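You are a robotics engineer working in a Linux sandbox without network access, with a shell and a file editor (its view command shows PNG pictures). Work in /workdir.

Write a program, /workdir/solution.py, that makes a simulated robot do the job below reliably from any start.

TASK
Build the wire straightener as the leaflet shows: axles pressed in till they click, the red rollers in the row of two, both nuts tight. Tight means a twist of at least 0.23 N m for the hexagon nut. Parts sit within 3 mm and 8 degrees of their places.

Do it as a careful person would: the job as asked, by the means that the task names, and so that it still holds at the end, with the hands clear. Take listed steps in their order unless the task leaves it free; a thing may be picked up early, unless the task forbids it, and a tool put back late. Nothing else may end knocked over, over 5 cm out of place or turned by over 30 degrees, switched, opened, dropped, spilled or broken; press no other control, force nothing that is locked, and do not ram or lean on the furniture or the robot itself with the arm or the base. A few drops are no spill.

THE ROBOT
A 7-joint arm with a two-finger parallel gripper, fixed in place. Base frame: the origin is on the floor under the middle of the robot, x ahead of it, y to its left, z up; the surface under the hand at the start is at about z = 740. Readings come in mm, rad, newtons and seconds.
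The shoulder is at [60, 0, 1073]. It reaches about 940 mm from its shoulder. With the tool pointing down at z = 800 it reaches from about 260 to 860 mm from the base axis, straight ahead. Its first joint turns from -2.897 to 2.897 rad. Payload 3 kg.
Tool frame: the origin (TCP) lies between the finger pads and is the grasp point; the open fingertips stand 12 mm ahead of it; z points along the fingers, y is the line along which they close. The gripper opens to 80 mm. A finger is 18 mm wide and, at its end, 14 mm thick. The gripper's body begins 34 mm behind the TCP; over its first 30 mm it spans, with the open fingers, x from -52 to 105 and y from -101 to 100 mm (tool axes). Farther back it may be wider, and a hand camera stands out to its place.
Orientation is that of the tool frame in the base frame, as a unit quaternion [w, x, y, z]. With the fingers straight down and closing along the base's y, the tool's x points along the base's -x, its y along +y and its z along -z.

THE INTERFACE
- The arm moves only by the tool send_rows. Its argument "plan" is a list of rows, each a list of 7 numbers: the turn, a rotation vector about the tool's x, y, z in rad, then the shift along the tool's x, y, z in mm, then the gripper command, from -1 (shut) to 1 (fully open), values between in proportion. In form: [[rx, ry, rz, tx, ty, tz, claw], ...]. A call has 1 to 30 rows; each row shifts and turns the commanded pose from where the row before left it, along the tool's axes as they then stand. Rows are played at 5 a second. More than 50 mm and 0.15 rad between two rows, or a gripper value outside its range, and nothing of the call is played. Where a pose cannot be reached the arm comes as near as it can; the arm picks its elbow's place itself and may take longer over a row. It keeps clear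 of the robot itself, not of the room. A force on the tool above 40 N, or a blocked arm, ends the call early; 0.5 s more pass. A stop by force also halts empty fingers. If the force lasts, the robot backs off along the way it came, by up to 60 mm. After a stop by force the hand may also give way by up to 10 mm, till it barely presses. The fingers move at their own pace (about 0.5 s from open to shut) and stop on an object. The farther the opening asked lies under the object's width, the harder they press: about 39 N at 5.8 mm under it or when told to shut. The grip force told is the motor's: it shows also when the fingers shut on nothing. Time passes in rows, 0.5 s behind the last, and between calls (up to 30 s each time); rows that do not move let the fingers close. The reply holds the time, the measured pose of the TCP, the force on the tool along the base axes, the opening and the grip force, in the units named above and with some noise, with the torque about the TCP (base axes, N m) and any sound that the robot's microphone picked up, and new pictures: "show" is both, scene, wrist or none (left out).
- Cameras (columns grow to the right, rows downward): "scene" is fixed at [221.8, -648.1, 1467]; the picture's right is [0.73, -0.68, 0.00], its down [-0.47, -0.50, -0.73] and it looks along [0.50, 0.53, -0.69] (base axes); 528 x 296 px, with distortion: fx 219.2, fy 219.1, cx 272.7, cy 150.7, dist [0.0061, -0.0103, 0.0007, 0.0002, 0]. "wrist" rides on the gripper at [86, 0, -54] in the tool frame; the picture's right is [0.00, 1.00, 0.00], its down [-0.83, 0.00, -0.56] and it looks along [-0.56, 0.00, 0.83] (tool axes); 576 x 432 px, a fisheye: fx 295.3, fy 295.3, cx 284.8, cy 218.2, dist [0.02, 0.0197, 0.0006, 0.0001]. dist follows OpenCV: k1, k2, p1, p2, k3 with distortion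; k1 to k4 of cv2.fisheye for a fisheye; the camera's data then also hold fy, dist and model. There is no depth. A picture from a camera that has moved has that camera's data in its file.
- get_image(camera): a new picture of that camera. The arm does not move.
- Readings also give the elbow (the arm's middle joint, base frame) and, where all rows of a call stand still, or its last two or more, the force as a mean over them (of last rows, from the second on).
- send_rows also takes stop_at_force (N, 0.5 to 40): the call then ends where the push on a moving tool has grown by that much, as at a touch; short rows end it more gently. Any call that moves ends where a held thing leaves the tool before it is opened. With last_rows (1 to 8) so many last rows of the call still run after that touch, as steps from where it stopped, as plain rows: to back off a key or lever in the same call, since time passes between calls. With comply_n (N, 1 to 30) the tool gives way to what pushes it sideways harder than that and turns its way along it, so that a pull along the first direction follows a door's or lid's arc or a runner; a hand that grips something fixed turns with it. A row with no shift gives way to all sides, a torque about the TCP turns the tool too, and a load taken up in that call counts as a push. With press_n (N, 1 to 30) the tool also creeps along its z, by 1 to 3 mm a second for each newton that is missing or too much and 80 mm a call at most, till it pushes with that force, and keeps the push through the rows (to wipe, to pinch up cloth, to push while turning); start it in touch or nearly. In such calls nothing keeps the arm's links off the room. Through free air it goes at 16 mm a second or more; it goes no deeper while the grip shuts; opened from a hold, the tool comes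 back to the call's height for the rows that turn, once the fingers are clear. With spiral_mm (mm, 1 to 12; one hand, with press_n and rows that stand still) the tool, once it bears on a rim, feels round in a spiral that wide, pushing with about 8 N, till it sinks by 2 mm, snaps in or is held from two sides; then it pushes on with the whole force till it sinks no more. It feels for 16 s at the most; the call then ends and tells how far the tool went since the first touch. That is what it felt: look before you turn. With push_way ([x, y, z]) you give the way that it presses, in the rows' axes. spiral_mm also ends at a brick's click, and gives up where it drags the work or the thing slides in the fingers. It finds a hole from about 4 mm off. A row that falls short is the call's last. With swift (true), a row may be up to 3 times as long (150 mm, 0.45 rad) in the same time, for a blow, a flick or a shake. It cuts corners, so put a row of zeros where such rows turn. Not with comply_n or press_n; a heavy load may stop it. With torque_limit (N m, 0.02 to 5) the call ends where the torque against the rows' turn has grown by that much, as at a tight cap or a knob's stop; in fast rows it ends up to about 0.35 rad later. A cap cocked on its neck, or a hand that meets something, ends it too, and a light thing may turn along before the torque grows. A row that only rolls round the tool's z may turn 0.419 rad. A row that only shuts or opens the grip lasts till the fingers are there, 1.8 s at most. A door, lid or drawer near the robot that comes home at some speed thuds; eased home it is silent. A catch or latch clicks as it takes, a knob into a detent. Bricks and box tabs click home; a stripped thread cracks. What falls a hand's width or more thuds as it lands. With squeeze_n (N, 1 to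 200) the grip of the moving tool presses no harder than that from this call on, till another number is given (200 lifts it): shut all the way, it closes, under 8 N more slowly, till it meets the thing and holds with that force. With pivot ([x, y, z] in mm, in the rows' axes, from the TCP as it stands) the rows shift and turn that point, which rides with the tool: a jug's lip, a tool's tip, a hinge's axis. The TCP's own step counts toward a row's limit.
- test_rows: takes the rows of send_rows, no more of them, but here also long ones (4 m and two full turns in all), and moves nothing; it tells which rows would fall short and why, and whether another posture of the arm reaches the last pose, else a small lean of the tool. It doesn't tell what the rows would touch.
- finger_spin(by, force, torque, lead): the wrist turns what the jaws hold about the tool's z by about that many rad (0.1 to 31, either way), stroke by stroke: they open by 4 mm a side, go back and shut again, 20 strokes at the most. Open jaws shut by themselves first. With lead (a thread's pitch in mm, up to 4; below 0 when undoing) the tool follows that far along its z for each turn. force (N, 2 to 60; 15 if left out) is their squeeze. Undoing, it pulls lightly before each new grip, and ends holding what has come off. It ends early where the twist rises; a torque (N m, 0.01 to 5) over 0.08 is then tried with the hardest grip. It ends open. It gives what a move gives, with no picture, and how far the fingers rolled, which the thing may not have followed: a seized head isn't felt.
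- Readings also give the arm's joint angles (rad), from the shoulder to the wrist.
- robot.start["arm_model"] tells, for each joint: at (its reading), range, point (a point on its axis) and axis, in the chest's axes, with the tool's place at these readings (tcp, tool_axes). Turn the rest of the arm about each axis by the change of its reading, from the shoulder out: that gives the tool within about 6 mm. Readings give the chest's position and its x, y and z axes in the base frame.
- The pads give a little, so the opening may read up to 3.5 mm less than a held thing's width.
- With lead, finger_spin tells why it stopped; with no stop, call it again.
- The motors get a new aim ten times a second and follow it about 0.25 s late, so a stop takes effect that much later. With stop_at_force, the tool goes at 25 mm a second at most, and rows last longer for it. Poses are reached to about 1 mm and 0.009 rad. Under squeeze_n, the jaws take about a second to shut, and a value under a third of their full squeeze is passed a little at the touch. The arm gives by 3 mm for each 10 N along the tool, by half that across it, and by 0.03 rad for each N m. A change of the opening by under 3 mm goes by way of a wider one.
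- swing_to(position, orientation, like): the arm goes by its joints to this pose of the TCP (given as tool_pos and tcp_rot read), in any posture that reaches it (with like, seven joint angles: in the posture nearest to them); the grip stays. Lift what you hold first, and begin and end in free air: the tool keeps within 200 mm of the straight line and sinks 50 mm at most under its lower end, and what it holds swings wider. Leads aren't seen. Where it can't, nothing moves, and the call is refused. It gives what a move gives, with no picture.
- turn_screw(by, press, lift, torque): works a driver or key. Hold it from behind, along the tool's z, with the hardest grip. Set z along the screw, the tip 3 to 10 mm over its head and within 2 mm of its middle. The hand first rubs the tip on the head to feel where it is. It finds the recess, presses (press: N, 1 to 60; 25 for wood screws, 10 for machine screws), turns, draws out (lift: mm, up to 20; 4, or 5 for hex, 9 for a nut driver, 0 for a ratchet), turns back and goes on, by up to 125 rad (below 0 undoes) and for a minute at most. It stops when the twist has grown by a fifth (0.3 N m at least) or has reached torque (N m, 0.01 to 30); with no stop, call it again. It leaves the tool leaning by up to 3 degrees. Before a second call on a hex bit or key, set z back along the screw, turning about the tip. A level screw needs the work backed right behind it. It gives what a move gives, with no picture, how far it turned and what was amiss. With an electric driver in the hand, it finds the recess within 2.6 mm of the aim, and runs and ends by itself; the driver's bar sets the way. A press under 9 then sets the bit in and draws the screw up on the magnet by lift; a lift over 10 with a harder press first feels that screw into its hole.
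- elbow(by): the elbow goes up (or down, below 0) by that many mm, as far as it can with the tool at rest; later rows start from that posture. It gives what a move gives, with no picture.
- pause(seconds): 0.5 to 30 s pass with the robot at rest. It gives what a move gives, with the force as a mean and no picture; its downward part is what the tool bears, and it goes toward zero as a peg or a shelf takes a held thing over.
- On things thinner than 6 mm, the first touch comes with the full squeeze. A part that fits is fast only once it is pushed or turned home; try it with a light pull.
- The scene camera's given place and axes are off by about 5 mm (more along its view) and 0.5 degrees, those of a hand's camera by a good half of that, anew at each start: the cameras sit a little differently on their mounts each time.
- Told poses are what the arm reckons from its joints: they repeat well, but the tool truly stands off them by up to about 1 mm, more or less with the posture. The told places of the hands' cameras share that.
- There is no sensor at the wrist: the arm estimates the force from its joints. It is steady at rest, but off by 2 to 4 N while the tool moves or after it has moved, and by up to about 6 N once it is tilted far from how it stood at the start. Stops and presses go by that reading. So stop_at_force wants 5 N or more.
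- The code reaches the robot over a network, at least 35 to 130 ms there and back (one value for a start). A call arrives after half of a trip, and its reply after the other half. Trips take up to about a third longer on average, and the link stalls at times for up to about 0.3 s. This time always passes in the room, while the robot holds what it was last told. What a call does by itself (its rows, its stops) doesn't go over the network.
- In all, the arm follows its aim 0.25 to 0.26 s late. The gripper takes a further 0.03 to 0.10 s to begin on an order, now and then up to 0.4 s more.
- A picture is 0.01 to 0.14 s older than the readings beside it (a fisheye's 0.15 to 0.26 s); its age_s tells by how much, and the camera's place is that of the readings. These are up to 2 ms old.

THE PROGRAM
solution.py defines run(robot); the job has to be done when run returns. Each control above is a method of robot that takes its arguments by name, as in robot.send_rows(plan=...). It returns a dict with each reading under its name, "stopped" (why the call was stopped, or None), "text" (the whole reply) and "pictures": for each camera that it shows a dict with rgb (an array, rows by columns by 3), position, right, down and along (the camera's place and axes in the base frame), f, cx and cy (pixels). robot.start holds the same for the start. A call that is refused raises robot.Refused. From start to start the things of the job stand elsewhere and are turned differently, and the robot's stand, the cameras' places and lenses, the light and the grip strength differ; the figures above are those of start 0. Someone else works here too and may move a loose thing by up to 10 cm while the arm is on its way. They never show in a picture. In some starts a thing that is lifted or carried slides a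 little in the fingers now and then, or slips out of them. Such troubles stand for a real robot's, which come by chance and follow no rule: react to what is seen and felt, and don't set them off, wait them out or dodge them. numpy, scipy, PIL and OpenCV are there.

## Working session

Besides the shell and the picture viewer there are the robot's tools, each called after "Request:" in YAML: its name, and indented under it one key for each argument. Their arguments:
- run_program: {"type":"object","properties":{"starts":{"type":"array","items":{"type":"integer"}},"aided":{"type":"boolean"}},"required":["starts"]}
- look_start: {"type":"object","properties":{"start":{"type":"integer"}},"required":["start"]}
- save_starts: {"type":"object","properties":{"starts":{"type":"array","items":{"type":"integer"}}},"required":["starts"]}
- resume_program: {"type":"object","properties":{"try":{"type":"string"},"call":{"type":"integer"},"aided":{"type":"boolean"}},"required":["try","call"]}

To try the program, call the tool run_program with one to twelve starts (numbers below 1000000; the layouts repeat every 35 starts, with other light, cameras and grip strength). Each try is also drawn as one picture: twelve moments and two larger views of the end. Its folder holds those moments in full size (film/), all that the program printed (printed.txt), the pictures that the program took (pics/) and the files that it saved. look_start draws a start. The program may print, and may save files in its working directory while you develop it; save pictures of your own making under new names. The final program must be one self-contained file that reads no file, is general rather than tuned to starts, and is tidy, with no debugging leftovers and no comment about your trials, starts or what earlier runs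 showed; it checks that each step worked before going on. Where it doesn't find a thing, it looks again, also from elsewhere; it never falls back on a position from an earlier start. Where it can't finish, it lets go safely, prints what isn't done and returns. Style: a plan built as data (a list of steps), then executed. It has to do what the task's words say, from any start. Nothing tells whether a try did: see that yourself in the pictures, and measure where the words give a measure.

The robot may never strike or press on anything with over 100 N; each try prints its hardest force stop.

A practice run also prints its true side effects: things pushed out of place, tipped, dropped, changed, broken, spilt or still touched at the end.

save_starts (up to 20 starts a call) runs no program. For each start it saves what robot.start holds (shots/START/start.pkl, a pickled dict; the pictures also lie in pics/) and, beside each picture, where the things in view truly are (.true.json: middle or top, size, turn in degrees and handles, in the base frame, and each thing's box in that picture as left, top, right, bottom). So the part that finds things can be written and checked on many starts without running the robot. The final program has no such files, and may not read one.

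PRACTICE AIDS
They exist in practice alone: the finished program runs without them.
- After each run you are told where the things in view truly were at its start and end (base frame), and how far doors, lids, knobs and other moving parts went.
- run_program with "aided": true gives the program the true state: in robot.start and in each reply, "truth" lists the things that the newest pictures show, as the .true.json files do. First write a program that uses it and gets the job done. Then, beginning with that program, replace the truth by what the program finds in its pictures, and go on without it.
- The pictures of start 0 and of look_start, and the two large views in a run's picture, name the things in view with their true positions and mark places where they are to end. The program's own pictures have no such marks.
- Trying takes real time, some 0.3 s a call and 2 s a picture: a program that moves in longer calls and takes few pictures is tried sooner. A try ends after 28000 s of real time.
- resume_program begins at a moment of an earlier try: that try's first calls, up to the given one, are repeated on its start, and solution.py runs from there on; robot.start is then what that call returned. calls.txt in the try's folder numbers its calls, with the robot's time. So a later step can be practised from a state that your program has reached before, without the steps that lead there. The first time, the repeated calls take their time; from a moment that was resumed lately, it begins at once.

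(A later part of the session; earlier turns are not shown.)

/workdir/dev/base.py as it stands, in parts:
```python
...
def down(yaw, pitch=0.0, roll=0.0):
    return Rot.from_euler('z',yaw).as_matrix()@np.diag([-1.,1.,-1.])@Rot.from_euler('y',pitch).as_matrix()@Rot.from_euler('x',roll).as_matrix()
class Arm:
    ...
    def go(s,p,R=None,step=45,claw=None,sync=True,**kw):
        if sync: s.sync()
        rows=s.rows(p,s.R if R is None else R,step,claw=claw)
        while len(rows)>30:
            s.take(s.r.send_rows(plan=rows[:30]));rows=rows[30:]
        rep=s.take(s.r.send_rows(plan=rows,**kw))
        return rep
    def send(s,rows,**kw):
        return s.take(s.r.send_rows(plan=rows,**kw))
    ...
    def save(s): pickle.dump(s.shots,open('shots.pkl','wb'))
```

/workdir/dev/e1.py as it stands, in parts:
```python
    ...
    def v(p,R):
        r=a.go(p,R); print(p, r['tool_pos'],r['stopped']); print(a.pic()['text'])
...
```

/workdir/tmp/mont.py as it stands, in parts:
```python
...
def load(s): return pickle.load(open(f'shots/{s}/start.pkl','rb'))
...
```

Request:
run_program:
  starts: [0]
  aided: true

```text
start 0: the program ran to its end; ended at 20 s after 21 calls; force stops 0; side effects: none; picture: runs/005_start0/film.png
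truly, at the start (base frame, mm): straightener bed middle [519.0, -10.0, 800.0], turned -90.0 degrees; bronze liner middle [708.0, 260.0, 778.0], turned -117.0 degrees; silver grooved roller middle [608.0, -219.0, 776.0], turned 15.0 degrees; bronze liner middle [712.0, 430.0, 778.0], turned -47.0 degrees; silver grooved roller middle [475.0, -245.0, 776.0], turned 80.0 degrees; bronze liner middle [327.0, 169.0, 778.0], turned -40.0 degrees; silver grooved roller middle [650.0, -353.0, 776.0], turned 28.0 degrees; bronze liner middle [379.0, 297.0, 778.0], turned 179.0 degrees; red grooved roller middle [444.0, -507.0, 776.0], turned 56.0 degrees; bronze liner middle [621.0, 136.0, 778.0], turned 179.0 degrees; red grooved roller middle [546.0, -426.0, 776.0], turned 113.0 degrees; black spacer tube middle [317.0, 370.0, 778.0], turned 111.0 degrees; black spacer tube middle [504.0, 232.0, 778.0], turned -83.0 degrees; top plate middle [381.0, -15.0, 754.0], turned -90.0 degrees; roller axle middle [597.0, 373.0, 794.0], turned -92.0 degrees; roller axle middle [596.0, 331.0, 794.0], turned -92.0 degrees
truly, at the end (base frame, mm): straightener bed middle [519.0, -10.0, 800.0], turned -90.0 degrees; bronze liner middle [708.0, 260.0, 778.0], turned -117.0 degrees; silver grooved roller middle [608.0, -219.0, 776.0], turned 15.0 degrees; bronze liner middle [712.0, 430.0, 778.0], turned -47.0 degrees; silver grooved roller middle [475.0, -245.0, 776.0], turned 80.0 degrees; bronze liner middle [327.0, 169.0, 778.0], turned -40.0 degrees; silver grooved roller middle [650.0, -353.0, 776.0], turned 28.0 degrees; bronze liner middle [379.0, 297.0, 778.0], turned 179.0 degrees; red grooved roller middle [444.0, -507.0, 776.0], turned 56.0 degrees; bronze liner middle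 [621.0, 136.0, 778.0], turned 179.0 degrees; red grooved roller middle [546.0, -426.0, 776.0], turned 113.0 degrees; black spacer tube middle [317.0, 370.0, 778.0], turned 111.0 degrees; black spacer tube middle [504.0, 232.0, 778.0], turned -83.0 degrees; top plate middle [381.0, -15.0, 754.0], turned -90.0 degrees; roller axle middle [597.0, 373.0, 794.0], turned -92.0 degrees; roller axle middle [596.0, 331.0, 794.0], turned -92.0 degrees
dict_keys(['stopped', 'text', 'time_s', 'tool_pos', 'tcp_rot', 'wrist_force', 'moment', 'opening', 'finger_force', 'joint angles', 'elbow', 'chest position', 'chest axes', 'truth', 'pictures', 'arm_model'])
[500, 0, 1100] [500.3, 0.7, 1100.2] None
taken
[560, 0, 1080] [560.6, -1.1, 1079.3] None
taken
[600, 0, 1050] [599.5, 0.3, 1050.3] None
taken
[640, -80, 1000] [639.4, -80.3, 1000.1] None
taken
[640, 80, 1000] [640.6, 79.3, 1000.0] None
taken
[660, 0, 960] [660.1, 0.2, 959.7] None
taken
[450, 0, 1050] [449.9, 2.6, 1049.3] None
taken
[400, -250, 1000] [399.2, -250.9, 1000.0] None
taken
[350, -250, 900] [350.0, -248.5, 899.5] None
taken
[500, -300, 1000] [499.3, -301.4, 1000.5] None
taken
dict_keys(['stopped', 'text', 'time_s', 'tool_pos', 'tcp_rot', 'wrist_force', 'moment', 'opening', 'finger_force', 'joint angles', 'elbow', "joints allow a turn about the tool's z of", 'chest position', 'chest axes', 'truth', 'pictures'])
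```

```bash
cd /workdir; ls runs/005_start0 runs/005_start0/pics runs/005_start0/film; cat runs/005_start0/calls.txt | head; cat > tmp/v.py <<'E'
import sys,cv2,numpy as np,glob
# usage: v.py out cols scale rot files...
out,cols,sc,rot=sys.argv[1],int(sys.argv[2]),float(sys.argv[3]),int(sys.argv[4])
ims=[]
for f in sys.argv[5:]:
    im=cv2.imread(f)
    if rot: im=im[::-1,::-1].copy()
    im=cv2.resize(im,None,fx=sc,fy=sc,interpolation=cv2.INTER_CUBIC if sc>=1 else cv2.INTER_AREA)
    cv2.putText(im,f.split('/')[-1][:14],(5,15),0,0.5,(0,255,255),1)
    ims.append(im)
h=max(i.shape[0] for i in ims);w=max(i.shape[1] for i in ims)
ims=[cv2.copyMakeBorder(i,0,h-i.shape[0],0,w-i.shape[1],0) for i in ims]
while len(ims)%cols: ims.append(ims[0]*0)
cv2.imwrite(out,np.vstack([np.hstack(ims[i:i+cols]) for i in range(0,len(ims),cols)]))
E
python3 tmp/v.py tmp/a.png 2 1.6 1 $(ls runs/005_start0/pics/*wrist.png | sed -n 3,6p)
```

```text
runs/005_start0:
calls.txt
film
film.png
pics
printed.txt
shots.pkl
solution.py

runs/005_start0/film:
00_0s.png
01_0s.png
02_6s.png
03_6s.png
04_11s.png
05_11s.png
06_17s.png
07_17s.png
08_19s.png
09_19s.png
10_20s.png
11_20s.png

runs/005_start0/pics:
000_scene.json
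000_scene.png
000_wrist.json
000_wrist.png
002_wrist.json
002_wrist.png
004_wrist.json
004_wrist.png
007_wrist.json
007_wrist.png
009_wrist.json
009_wrist.png
011_wrist.json
011_wrist.png
014_wrist.json
014_wrist.png
016_wrist.json
016_wrist.png
018_wrist.json
018_wrist.png
021_wrist.json
021_wrist.png
023_wrist.json
023_wrist.png
024_scene.json
024_scene.png
1 2.7 s send_rows
2 2.8 s get_image
3 4.7 s send_rows
4 4.8 s get_image
5 5.7 s send_rows
6 5.8 s get_image
7 7.7 s send_rows
8 7.8 s get_image
9 9.9 s send_rows
10 10.0 s get_image
```

View /workdir/tmp/a.png

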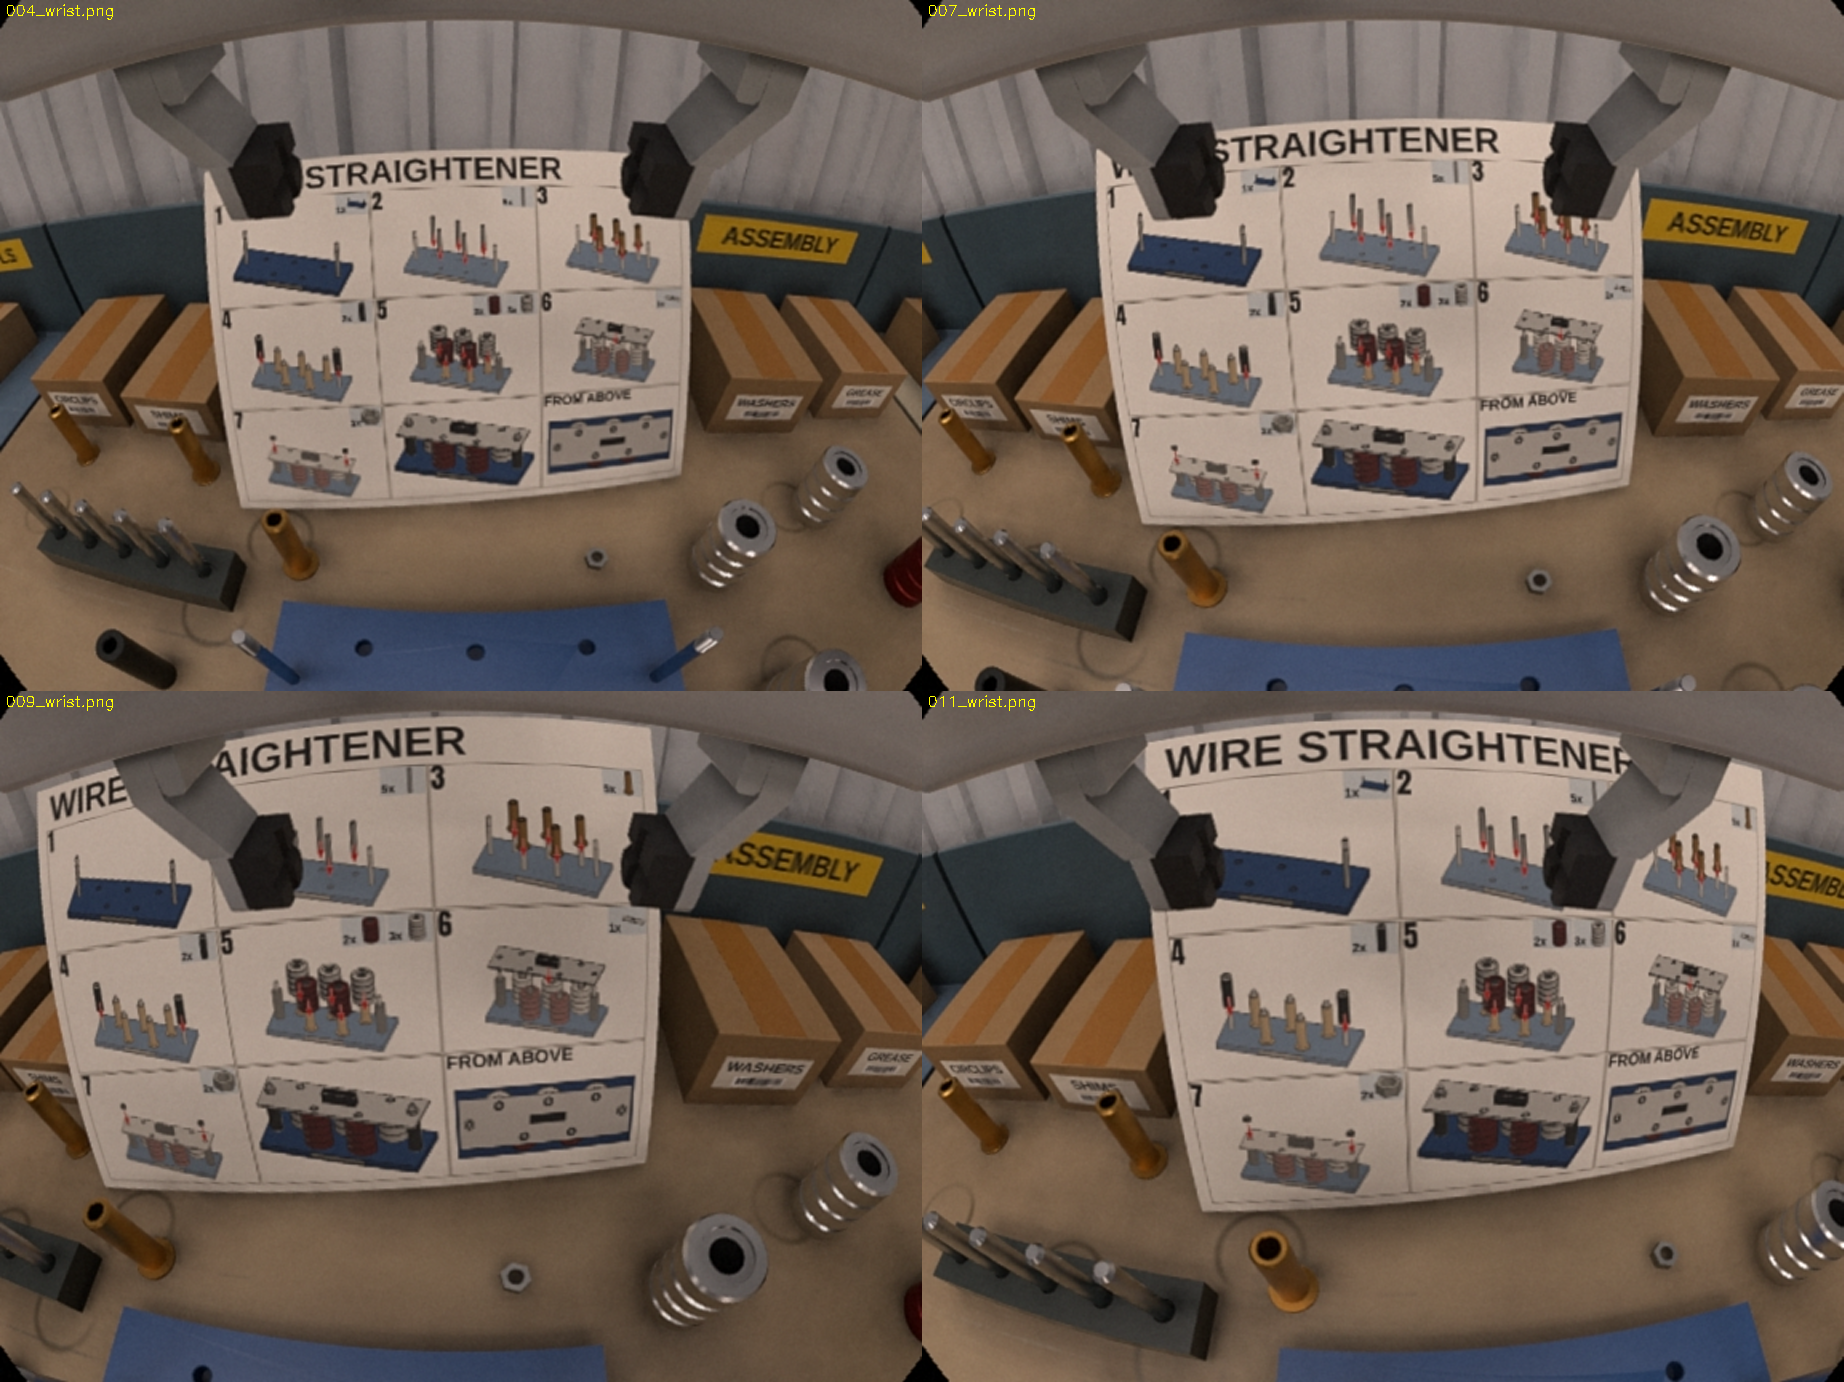

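```bash
cd /workdir; python3 tmp/v.py tmp/a.png 2 1.6 1 runs/005_start0/pics/0{16,18,21,23}_wrist.png
```

```text
(no output)
```

View /workdir/tmp/a.png

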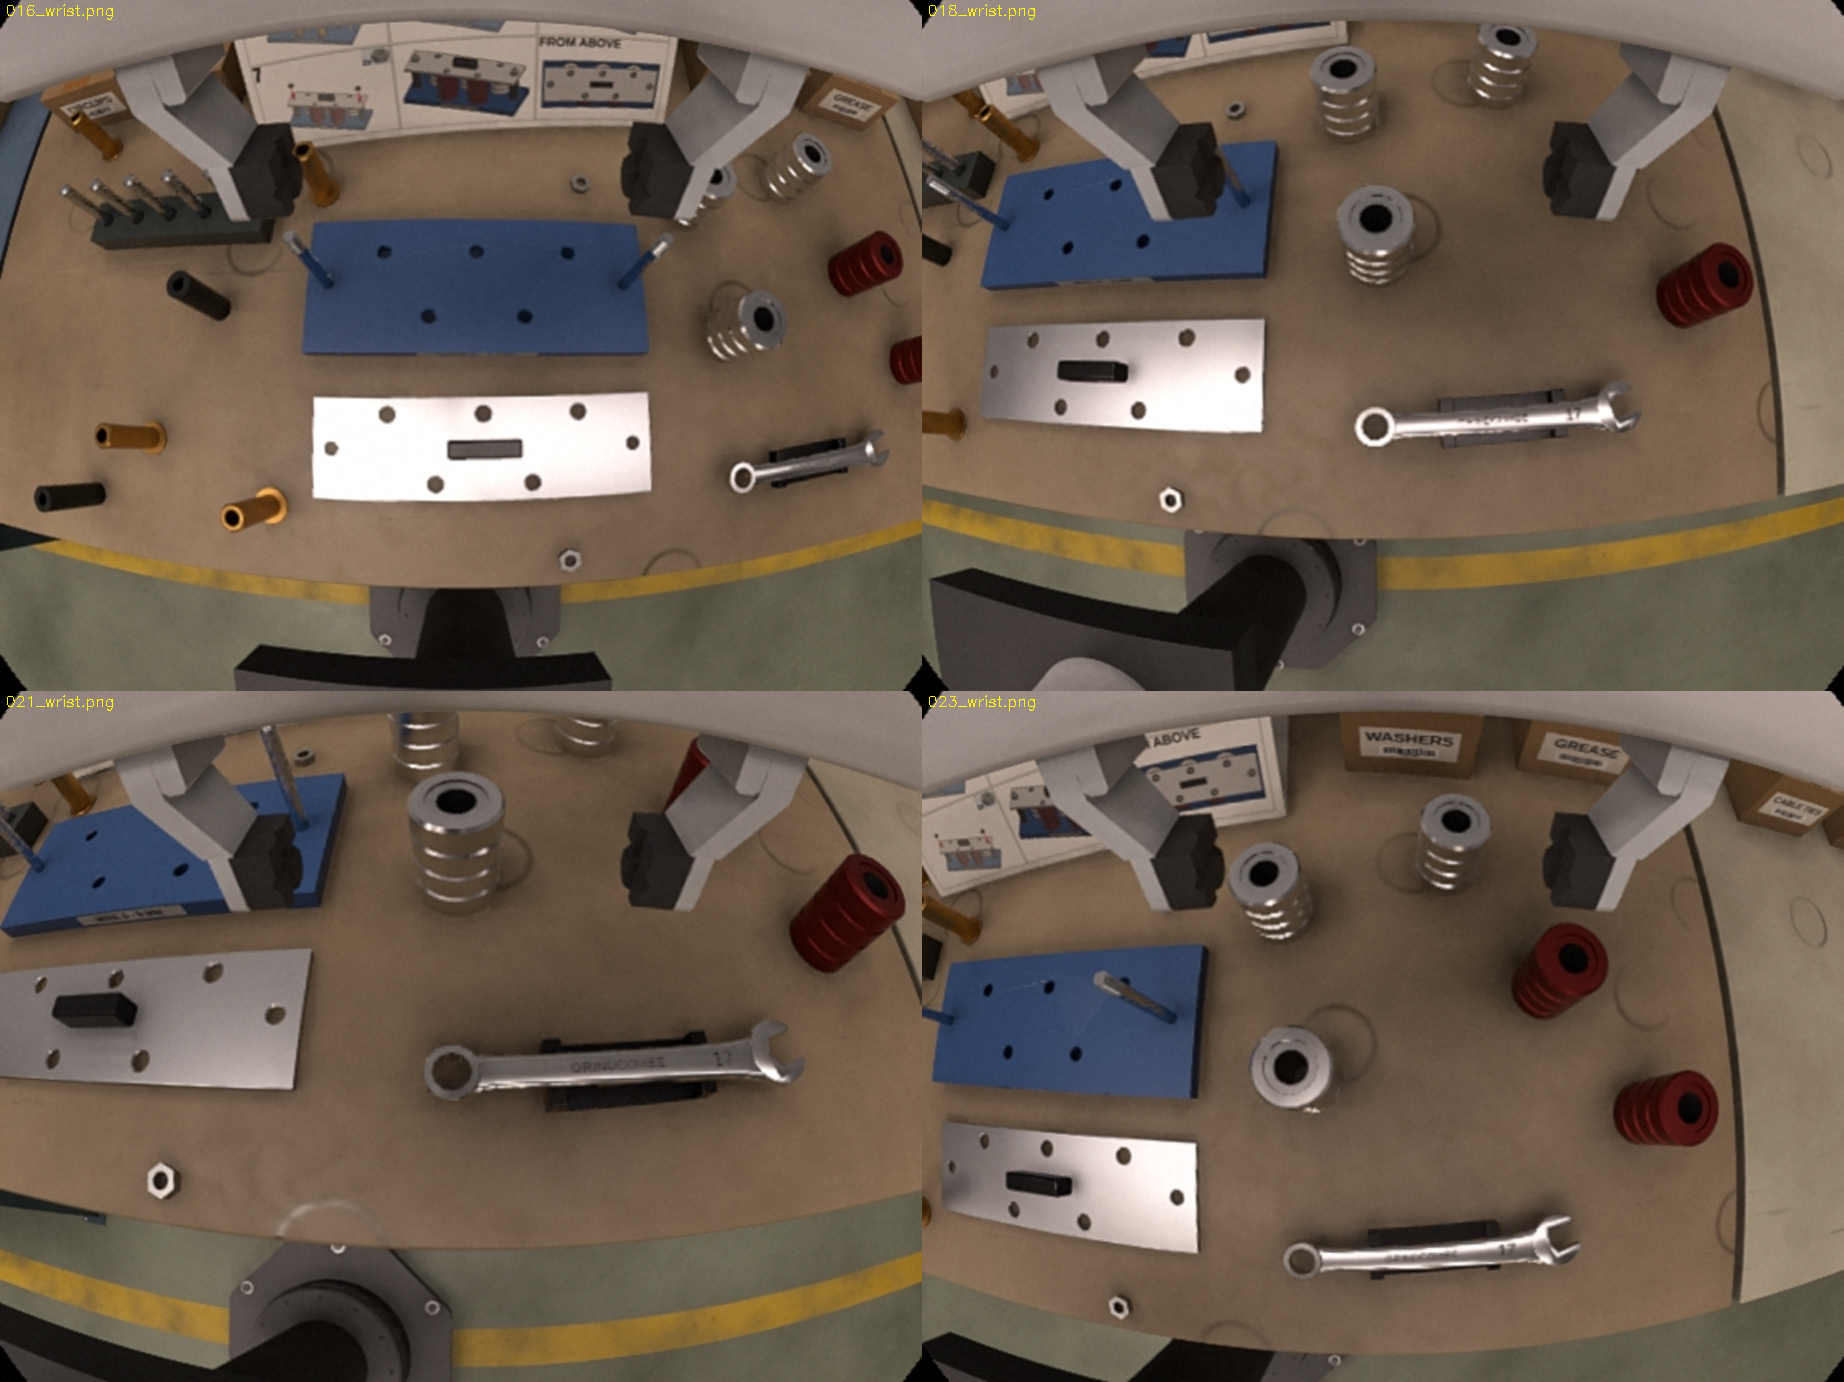

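View /workdir/runs/005_start0/film.png

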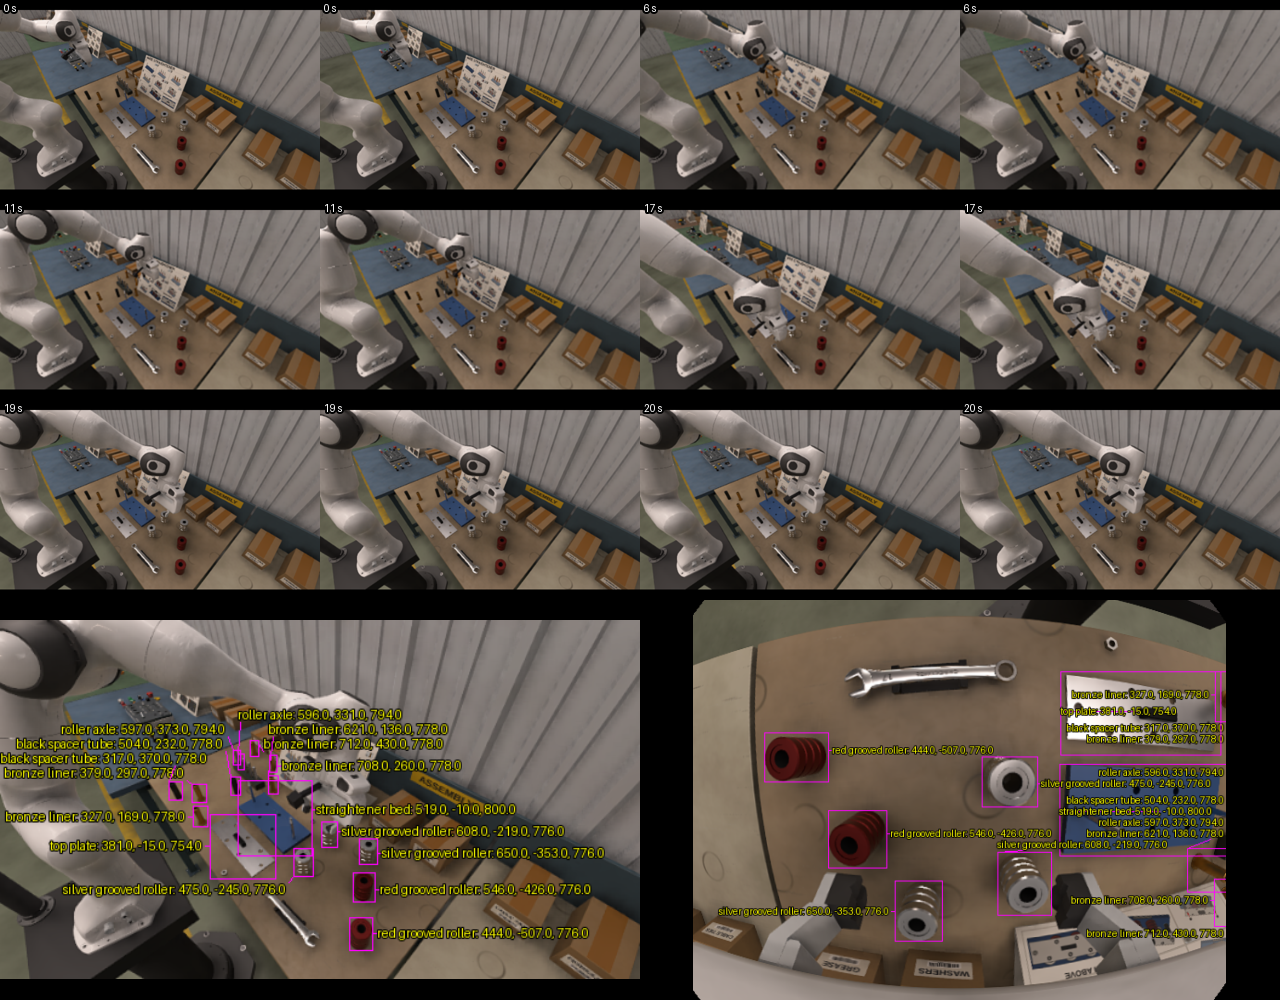

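View /workdir/tmp/a.png

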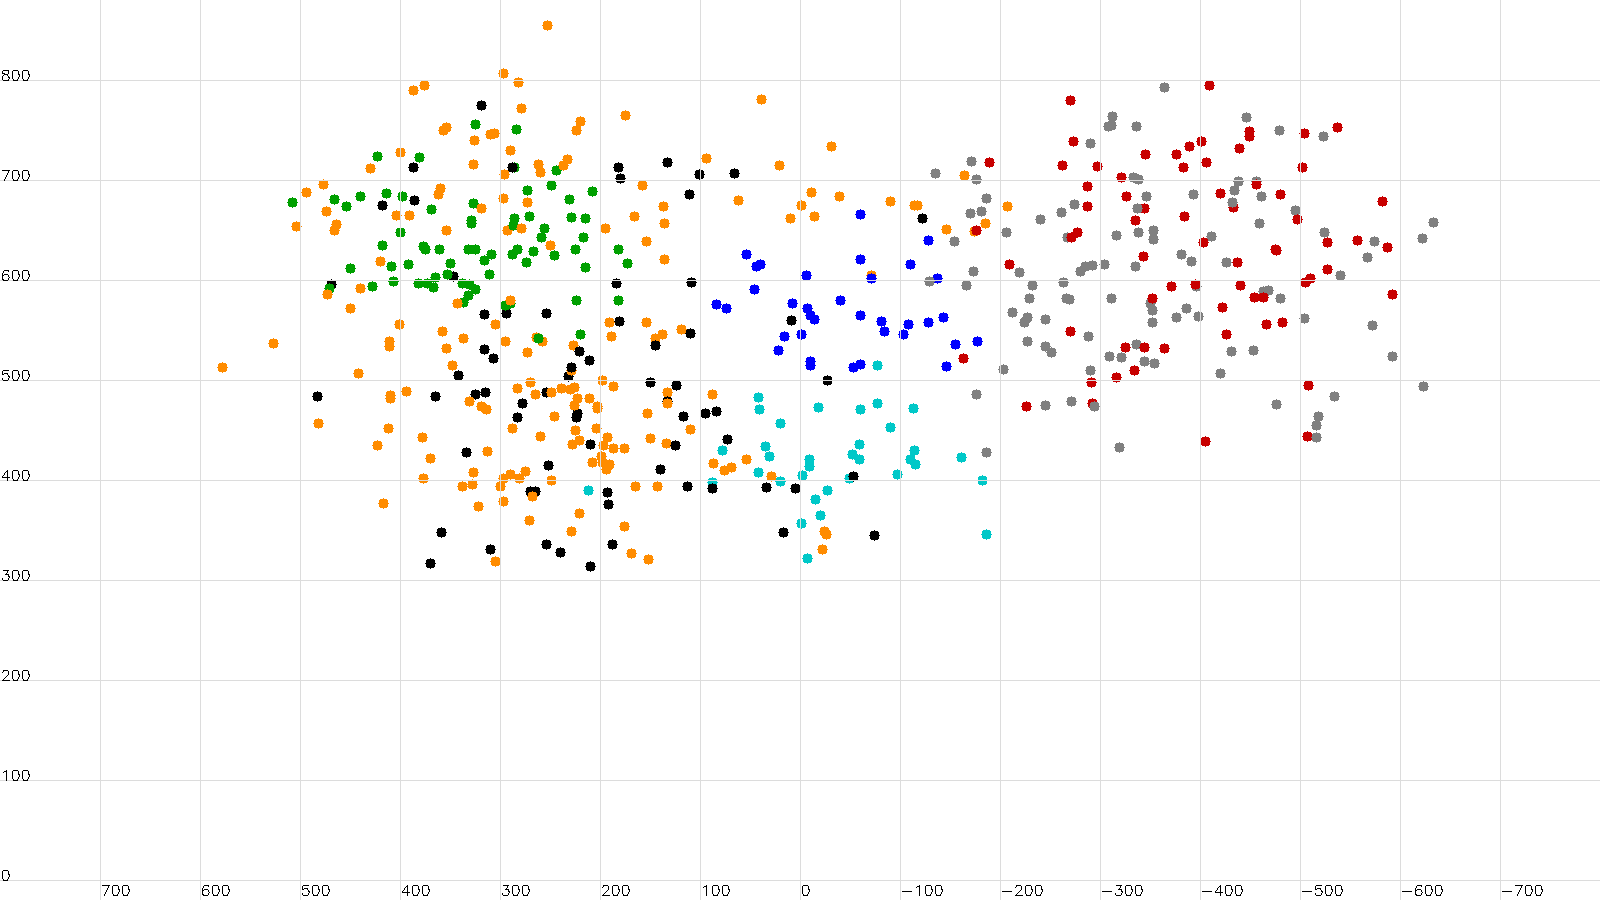

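```bash
cd /workdir; cat > dev/cam.py <<'E'
import numpy as np, cv2, pickle
from scipy.spatial.transform import Rotation as Rot
class View:
    def __init__(s,p,fix=np.zeros(6)):
        s.rgb=p['rgb']; s.d=p
        s.pos0=np.array(p['position'],float)
        u,_,vt=np.linalg.svd(np.array([p['right'],p['down'],p['along']],float).T); s.R0=u@vt
        s.f,s.fy,s.cx,s.cy,s.k=p['f'],p['fy'],p['cx'],p['cy'],np.array(p['dist'],float); s.fish=p['model']=='fisheye'
        s.set(fix)
    def set(s,fix):
        s.pos=s.pos0+s.R0@fix[:3]; s.R=s.R0@Rot.from_rotvec(fix[3:]).as_matrix(); return s
    def project(s,P):
        c=(np.asarray(P,float)-s.pos)@s.R; k=s.k
        if s.fish:
            r=np.hypot(c[...,0],c[...,1])+1e-9; t=np.arctan2(r,c[...,2]); t2=t*t
            g=t*(1+t2*(k[0]+t2*(k[1]+t2*(k[2]+t2*k[3]))))/r
            return np.stack([s.f*g*c[...,0]+s.cx,s.fy*g*c[...,1]+s.cy],-1)
        z=np.maximum(c[...,2],1e-3);x=c[...,0]/z;y=c[...,1]/z;r2=np.minimum(x*x+y*y,3);g=1+k[0]*r2+k[1]*r2*r2
        return np.stack([s.f*(x*g+2*k[2]*x*y+k[3]*(r2+2*x*x))+s.cx,s.fy*(y*g+k[2]*(r2+2*y*y)+2*k[3]*x*y)+s.cy],-1)
    def rays(s,uv):
        uv=np.asarray(uv,float);x=(uv[...,0]-s.cx)/s.f;y=(uv[...,1]-s.cy)/s.fy;rd=np.hypot(x,y)+1e-9;t=rd.copy();k=s.k
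        for _ in range(8):
            t2=t*t;t=rd/(1+t2*(k[0]+t2*(k[1]+t2*(k[2]+t2*k[3]))))
        return np.stack([np.sin(t)*x/rd,np.sin(t)*y/rd,np.cos(t)],-1)@s.R.T
    def hit(s,uv,z):
        r=s.rays(uv);return s.pos+r*((z-s.pos[2])/r[...,2])[...,None]
    def plane(s,o,a,b,w,h,res,img=None):
        i,j=np.meshgrid((np.arange(w)-(w-1)/2)*res,(np.arange(h)-(h-1)/2)*res)
        uv=s.project(np.asarray(o,float)+i[...,None]*np.asarray(a,float)+j[...,None]*np.asarray(b,float)).astype(np.float32)
        return cv2.remap(s.rgb if img is None else img,uv[...,0],uv[...,1],cv2.INTER_CUBIC)
def grid(im,res,step,col=(0,255,0)):
    im=im.copy();h,w=im.shape[:2];o=im.copy()
    for k in range(-100,101):
        x=(w-1)/2+k*step/res;y=(h-1)/2+k*step/res
        if 0<=x<w: cv2.line(o,(int(round(x)),0),(int(round(x)),h),col);cv2.putText(im,str(k*step),(int(x)+1,10),0,.33,(255,255,0))
        if 0<=y<h: cv2.line(o,(0,int(round(y))),(w,int(round(y))),col);cv2.putText(im,str(k*step),(0,int(y)-1),0,.33,(255,255,0))
    return cv2.addWeighted(im,.8,o,.2,0)
E
cat > dev/e2.py <<'E'
def run(robot):
    a=Arm(robot)
    def v(p,R):
        a.go(p,R); a.send([[0,0,0,0,0,0,a.claw]],show='wrist')
    def nadir(x,y,h,yaw,pitch=0.4):
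        R=down(yaw,pitch); v(np.array([x,y,h])-R@[86,0,-54],R)
    a.go([500,0,1050],down(0))
    # bed from many sides
    for yaw in (0,0.8,1.57,-0.8,-1.57):
        v([519,-10,960],down(yaw))
    for yaw in (-1.57,0,1.57):
        v([519,-10,900],down(yaw))
    v([519,-130,900],down(0)); v([519,110,900],down(0))
    nadir(500,-10,1020,0)
    # plate
    v([381,-15,900],down(0)); v([381,-15,860],down(1.57)); nadir(370,-10,980,0)
    # tubes
    a.go([379,297,950],down(0))
    v([379,297,870],down(0));v([379,297,835],down(0));v([379,297,870],down(1.57))
    v([317,370,870],down(1.57));v([317,370,835],down(0))
    a.go([590,290,950],down(0))
    v([596,290,900],down(0));v([596,290,870],down(0));v([596,290,900],down(1.57));v([596,290,900],down(-1.0))
    a.go([475,-245,1000],down(0))
    v([475,-245,880],down(0));v([475,-245,840],down(0));v([475,-245,880],down(-1.57))
    v([546,-426,880],down(-1.57));v([546,-426,840],down(0))
    a.go([400,-245,950],down(0))
    v([290,-130,850],down(0));v([290,-130,800],down(0));v([290,-130,850],down(-1.2))
    a.save()
E
cat dev/base.py dev/e2.py > solution.py
cat > tmp/t.py <<'E'
import sys;sys.path.insert(0,'dev')
from cam import *
S=pickle.load(open('runs/005_start0/shots.pkl','rb'))
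v=View(S[6]);print(S[6]['tcp_rot'],S[6]['tool_pos'])
print(v.hit([[575-570/1.6,431-561/1.6],[575-580/1.6,431-184/1.6]],745))
E
python3 tmp/t.py
```

```text
[-0.197, 0.002, 0.98, -0.002] [449.9, 2.6, 1049.3]
[[ 283.72897127  -86.22749742  745.        ]
 [ 622.36799139 -109.68695922  745.        ]]
```

```bash
cd /workdir; sed -i 's/\[290,-130,850\],down(0));v(\[290,-130,800\],down(0));v(\[290,-130,850\],down(-1.2))/[284,-86,850],down(0));v([284,-86,800],down(0));v([284,-86,850],down(-1.2))/' dev/e2.py; cat dev/base.py dev/e2.py > solution.py
```

```text
(no output)
```

Request:
run_program:
  starts: [0]
  aided: true

```text
start 0: the program ran to its end; ended at 101 s after 67 calls; force stops 0; side effects: none; picture: runs/006_start0/film.png
truly, at the start (base frame, mm): straightener bed middle [519.0, -10.0, 800.0], turned -90.0 degrees; bronze liner middle [708.0, 260.0, 778.0], turned -117.0 degrees; silver grooved roller middle [608.0, -219.0, 776.0], turned 15.0 degrees; bronze liner middle [712.0, 430.0, 778.0], turned -47.0 degrees; silver grooved roller middle [475.0, -245.0, 776.0], turned 80.0 degrees; bronze liner middle [327.0, 169.0, 778.0], turned -40.0 degrees; silver grooved roller middle [650.0, -353.0, 776.0], turned 28.0 degrees; bronze liner middle [379.0, 297.0, 778.0], turned 179.0 degrees; red grooved roller middle [444.0, -507.0, 776.0], turned 56.0 degrees; bronze liner middle [621.0, 136.0, 778.0], turned 179.0 degrees; red grooved roller middle [546.0, -426.0, 776.0], turned 113.0 degrees; black spacer tube middle [317.0, 370.0, 778.0], turned 111.0 degrees; black spacer tube middle [504.0, 232.0, 778.0], turned -83.0 degrees; top plate middle [381.0, -15.0, 754.0], turned -90.0 degrees; roller axle middle [597.0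, 373.0, 794.0], turned -92.0 degrees; roller axle middle [596.0, 331.0, 794.0], turned -92.0 degrees
truly, at the end (base frame, mm): straightener bed middle [519.0, -10.0, 800.0], turned -90.0 degrees; bronze liner middle [708.0, 260.0, 778.0], turned -117.0 degrees; silver grooved roller middle [608.0, -219.0, 776.0], turned 15.0 degrees; bronze liner middle [712.0, 430.0, 778.0], turned -47.0 degrees; silver grooved roller middle [475.0, -245.0, 776.0], turned 80.0 degrees; bronze liner middle [327.0, 169.0, 778.0], turned -40.0 degrees; silver grooved roller middle [650.0, -353.0, 776.0], turned 28.0 degrees; bronze liner middle [379.0, 297.0, 778.0], turned 179.0 degrees; red grooved roller middle [444.0, -507.0, 776.0], turned 56.0 degrees; bronze liner middle [621.0, 136.0, 778.0], turned 179.0 degrees; red grooved roller middle [546.0, -426.0, 776.0], turned 113.0 degrees; black spacer tube middle [504.0, 232.0, 778.0], turned -83.0 degrees; top plate middle [381.0, -15.0, 754.0], turned -90.0 degrees; roller axle middle [597.0, 373.0, 794.0], turned -92.0 degrees; roller axle middle [596.0, 331.0, 794.0], turned -92.0 degrees; roller axle middle [594.0, 289.0, 794.0], turned -92.0 degrees
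```

```bash
cd /workdir; cat > tmp/t.py <<'E'
import sys;sys.path.insert(0,'dev')
from cam import *
S=pickle.load(open('runs/006_start0/shots.pkl','rb'))
seen={}
for s in S:
    for t in s['truth']: seen[(t['name'],tuple(t['centre']))]=t
for k in sorted(seen): print(seen[k]) if k[0] not in('bronze liner',) and 'groov' not in k[0] else 0
def mont(idx,out,cols=3,sc=1.1):
    ims=[]
    for i in idx:
        im=cv2.resize(S[i]['rgb'][::-1,::-1,::-1],None,fx=sc,fy=sc,interpolation=cv2.INTER_CUBIC);cv2.putText(im,str(i),(5,20),0,.7,(0,255,255),2);ims.append(im)
    while len(ims)%cols: ims.append(ims[0]*0)
    cv2.imwrite(out,np.vstack([np.hstack(ims[i:i+cols]) for i in range(0,len(ims),cols)]))
mont([0,2,5,7,9,10,11,12,13],'tmp/a.png');mont([15,18,19,20,21,24,27,28,29],'tmp/b.png');print(len(S))
E
python3 tmp/t.py
```

```text
{'name': 'black spacer tube', 'centre': [317.0, 370.0, 778.0], 'size': [24.0, 24.0, 77.0], 'yaw': 111.0, 'tilt': 0, 'foot_top_z': [740.0, 817.0]}
{'name': 'black spacer tube', 'centre': [504.0, 232.0, 778.0], 'size': [24.0, 24.0, 77.0], 'yaw': -83.0, 'tilt': 0, 'foot_top_z': [740.0, 817.0]}
{'name': 'roller axle', 'centre': [596.0, 331.0, 794.0], 'size': [12.0, 12.0, 100.0], 'yaw': -92.0, 'tilt': 0, 'foot_top_z': [744.0, 844.0]}
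{'name': 'roller axle', 'centre': [597.0, 373.0, 794.0], 'size': [12.0, 12.0, 100.0], 'yaw': -92.0, 'tilt': 0, 'foot_top_z': [744.0, 844.0]}
{'name': 'straightener bed', 'centre': [519.0, -10.0, 800.0], 'size': [296.0, 120.0, 120.0], 'yaw': -90.0, 'tilt': 0, 'foot_top_z': [740.0, 860.0]}
{'name': 'top plate', 'centre': [381.0, -15.0, 754.0], 'size': [288.0, 86.0, 28.0], 'yaw': -90.0, 'tilt': 0, 'foot_top_z': [740.0, 768.0]}
31
```

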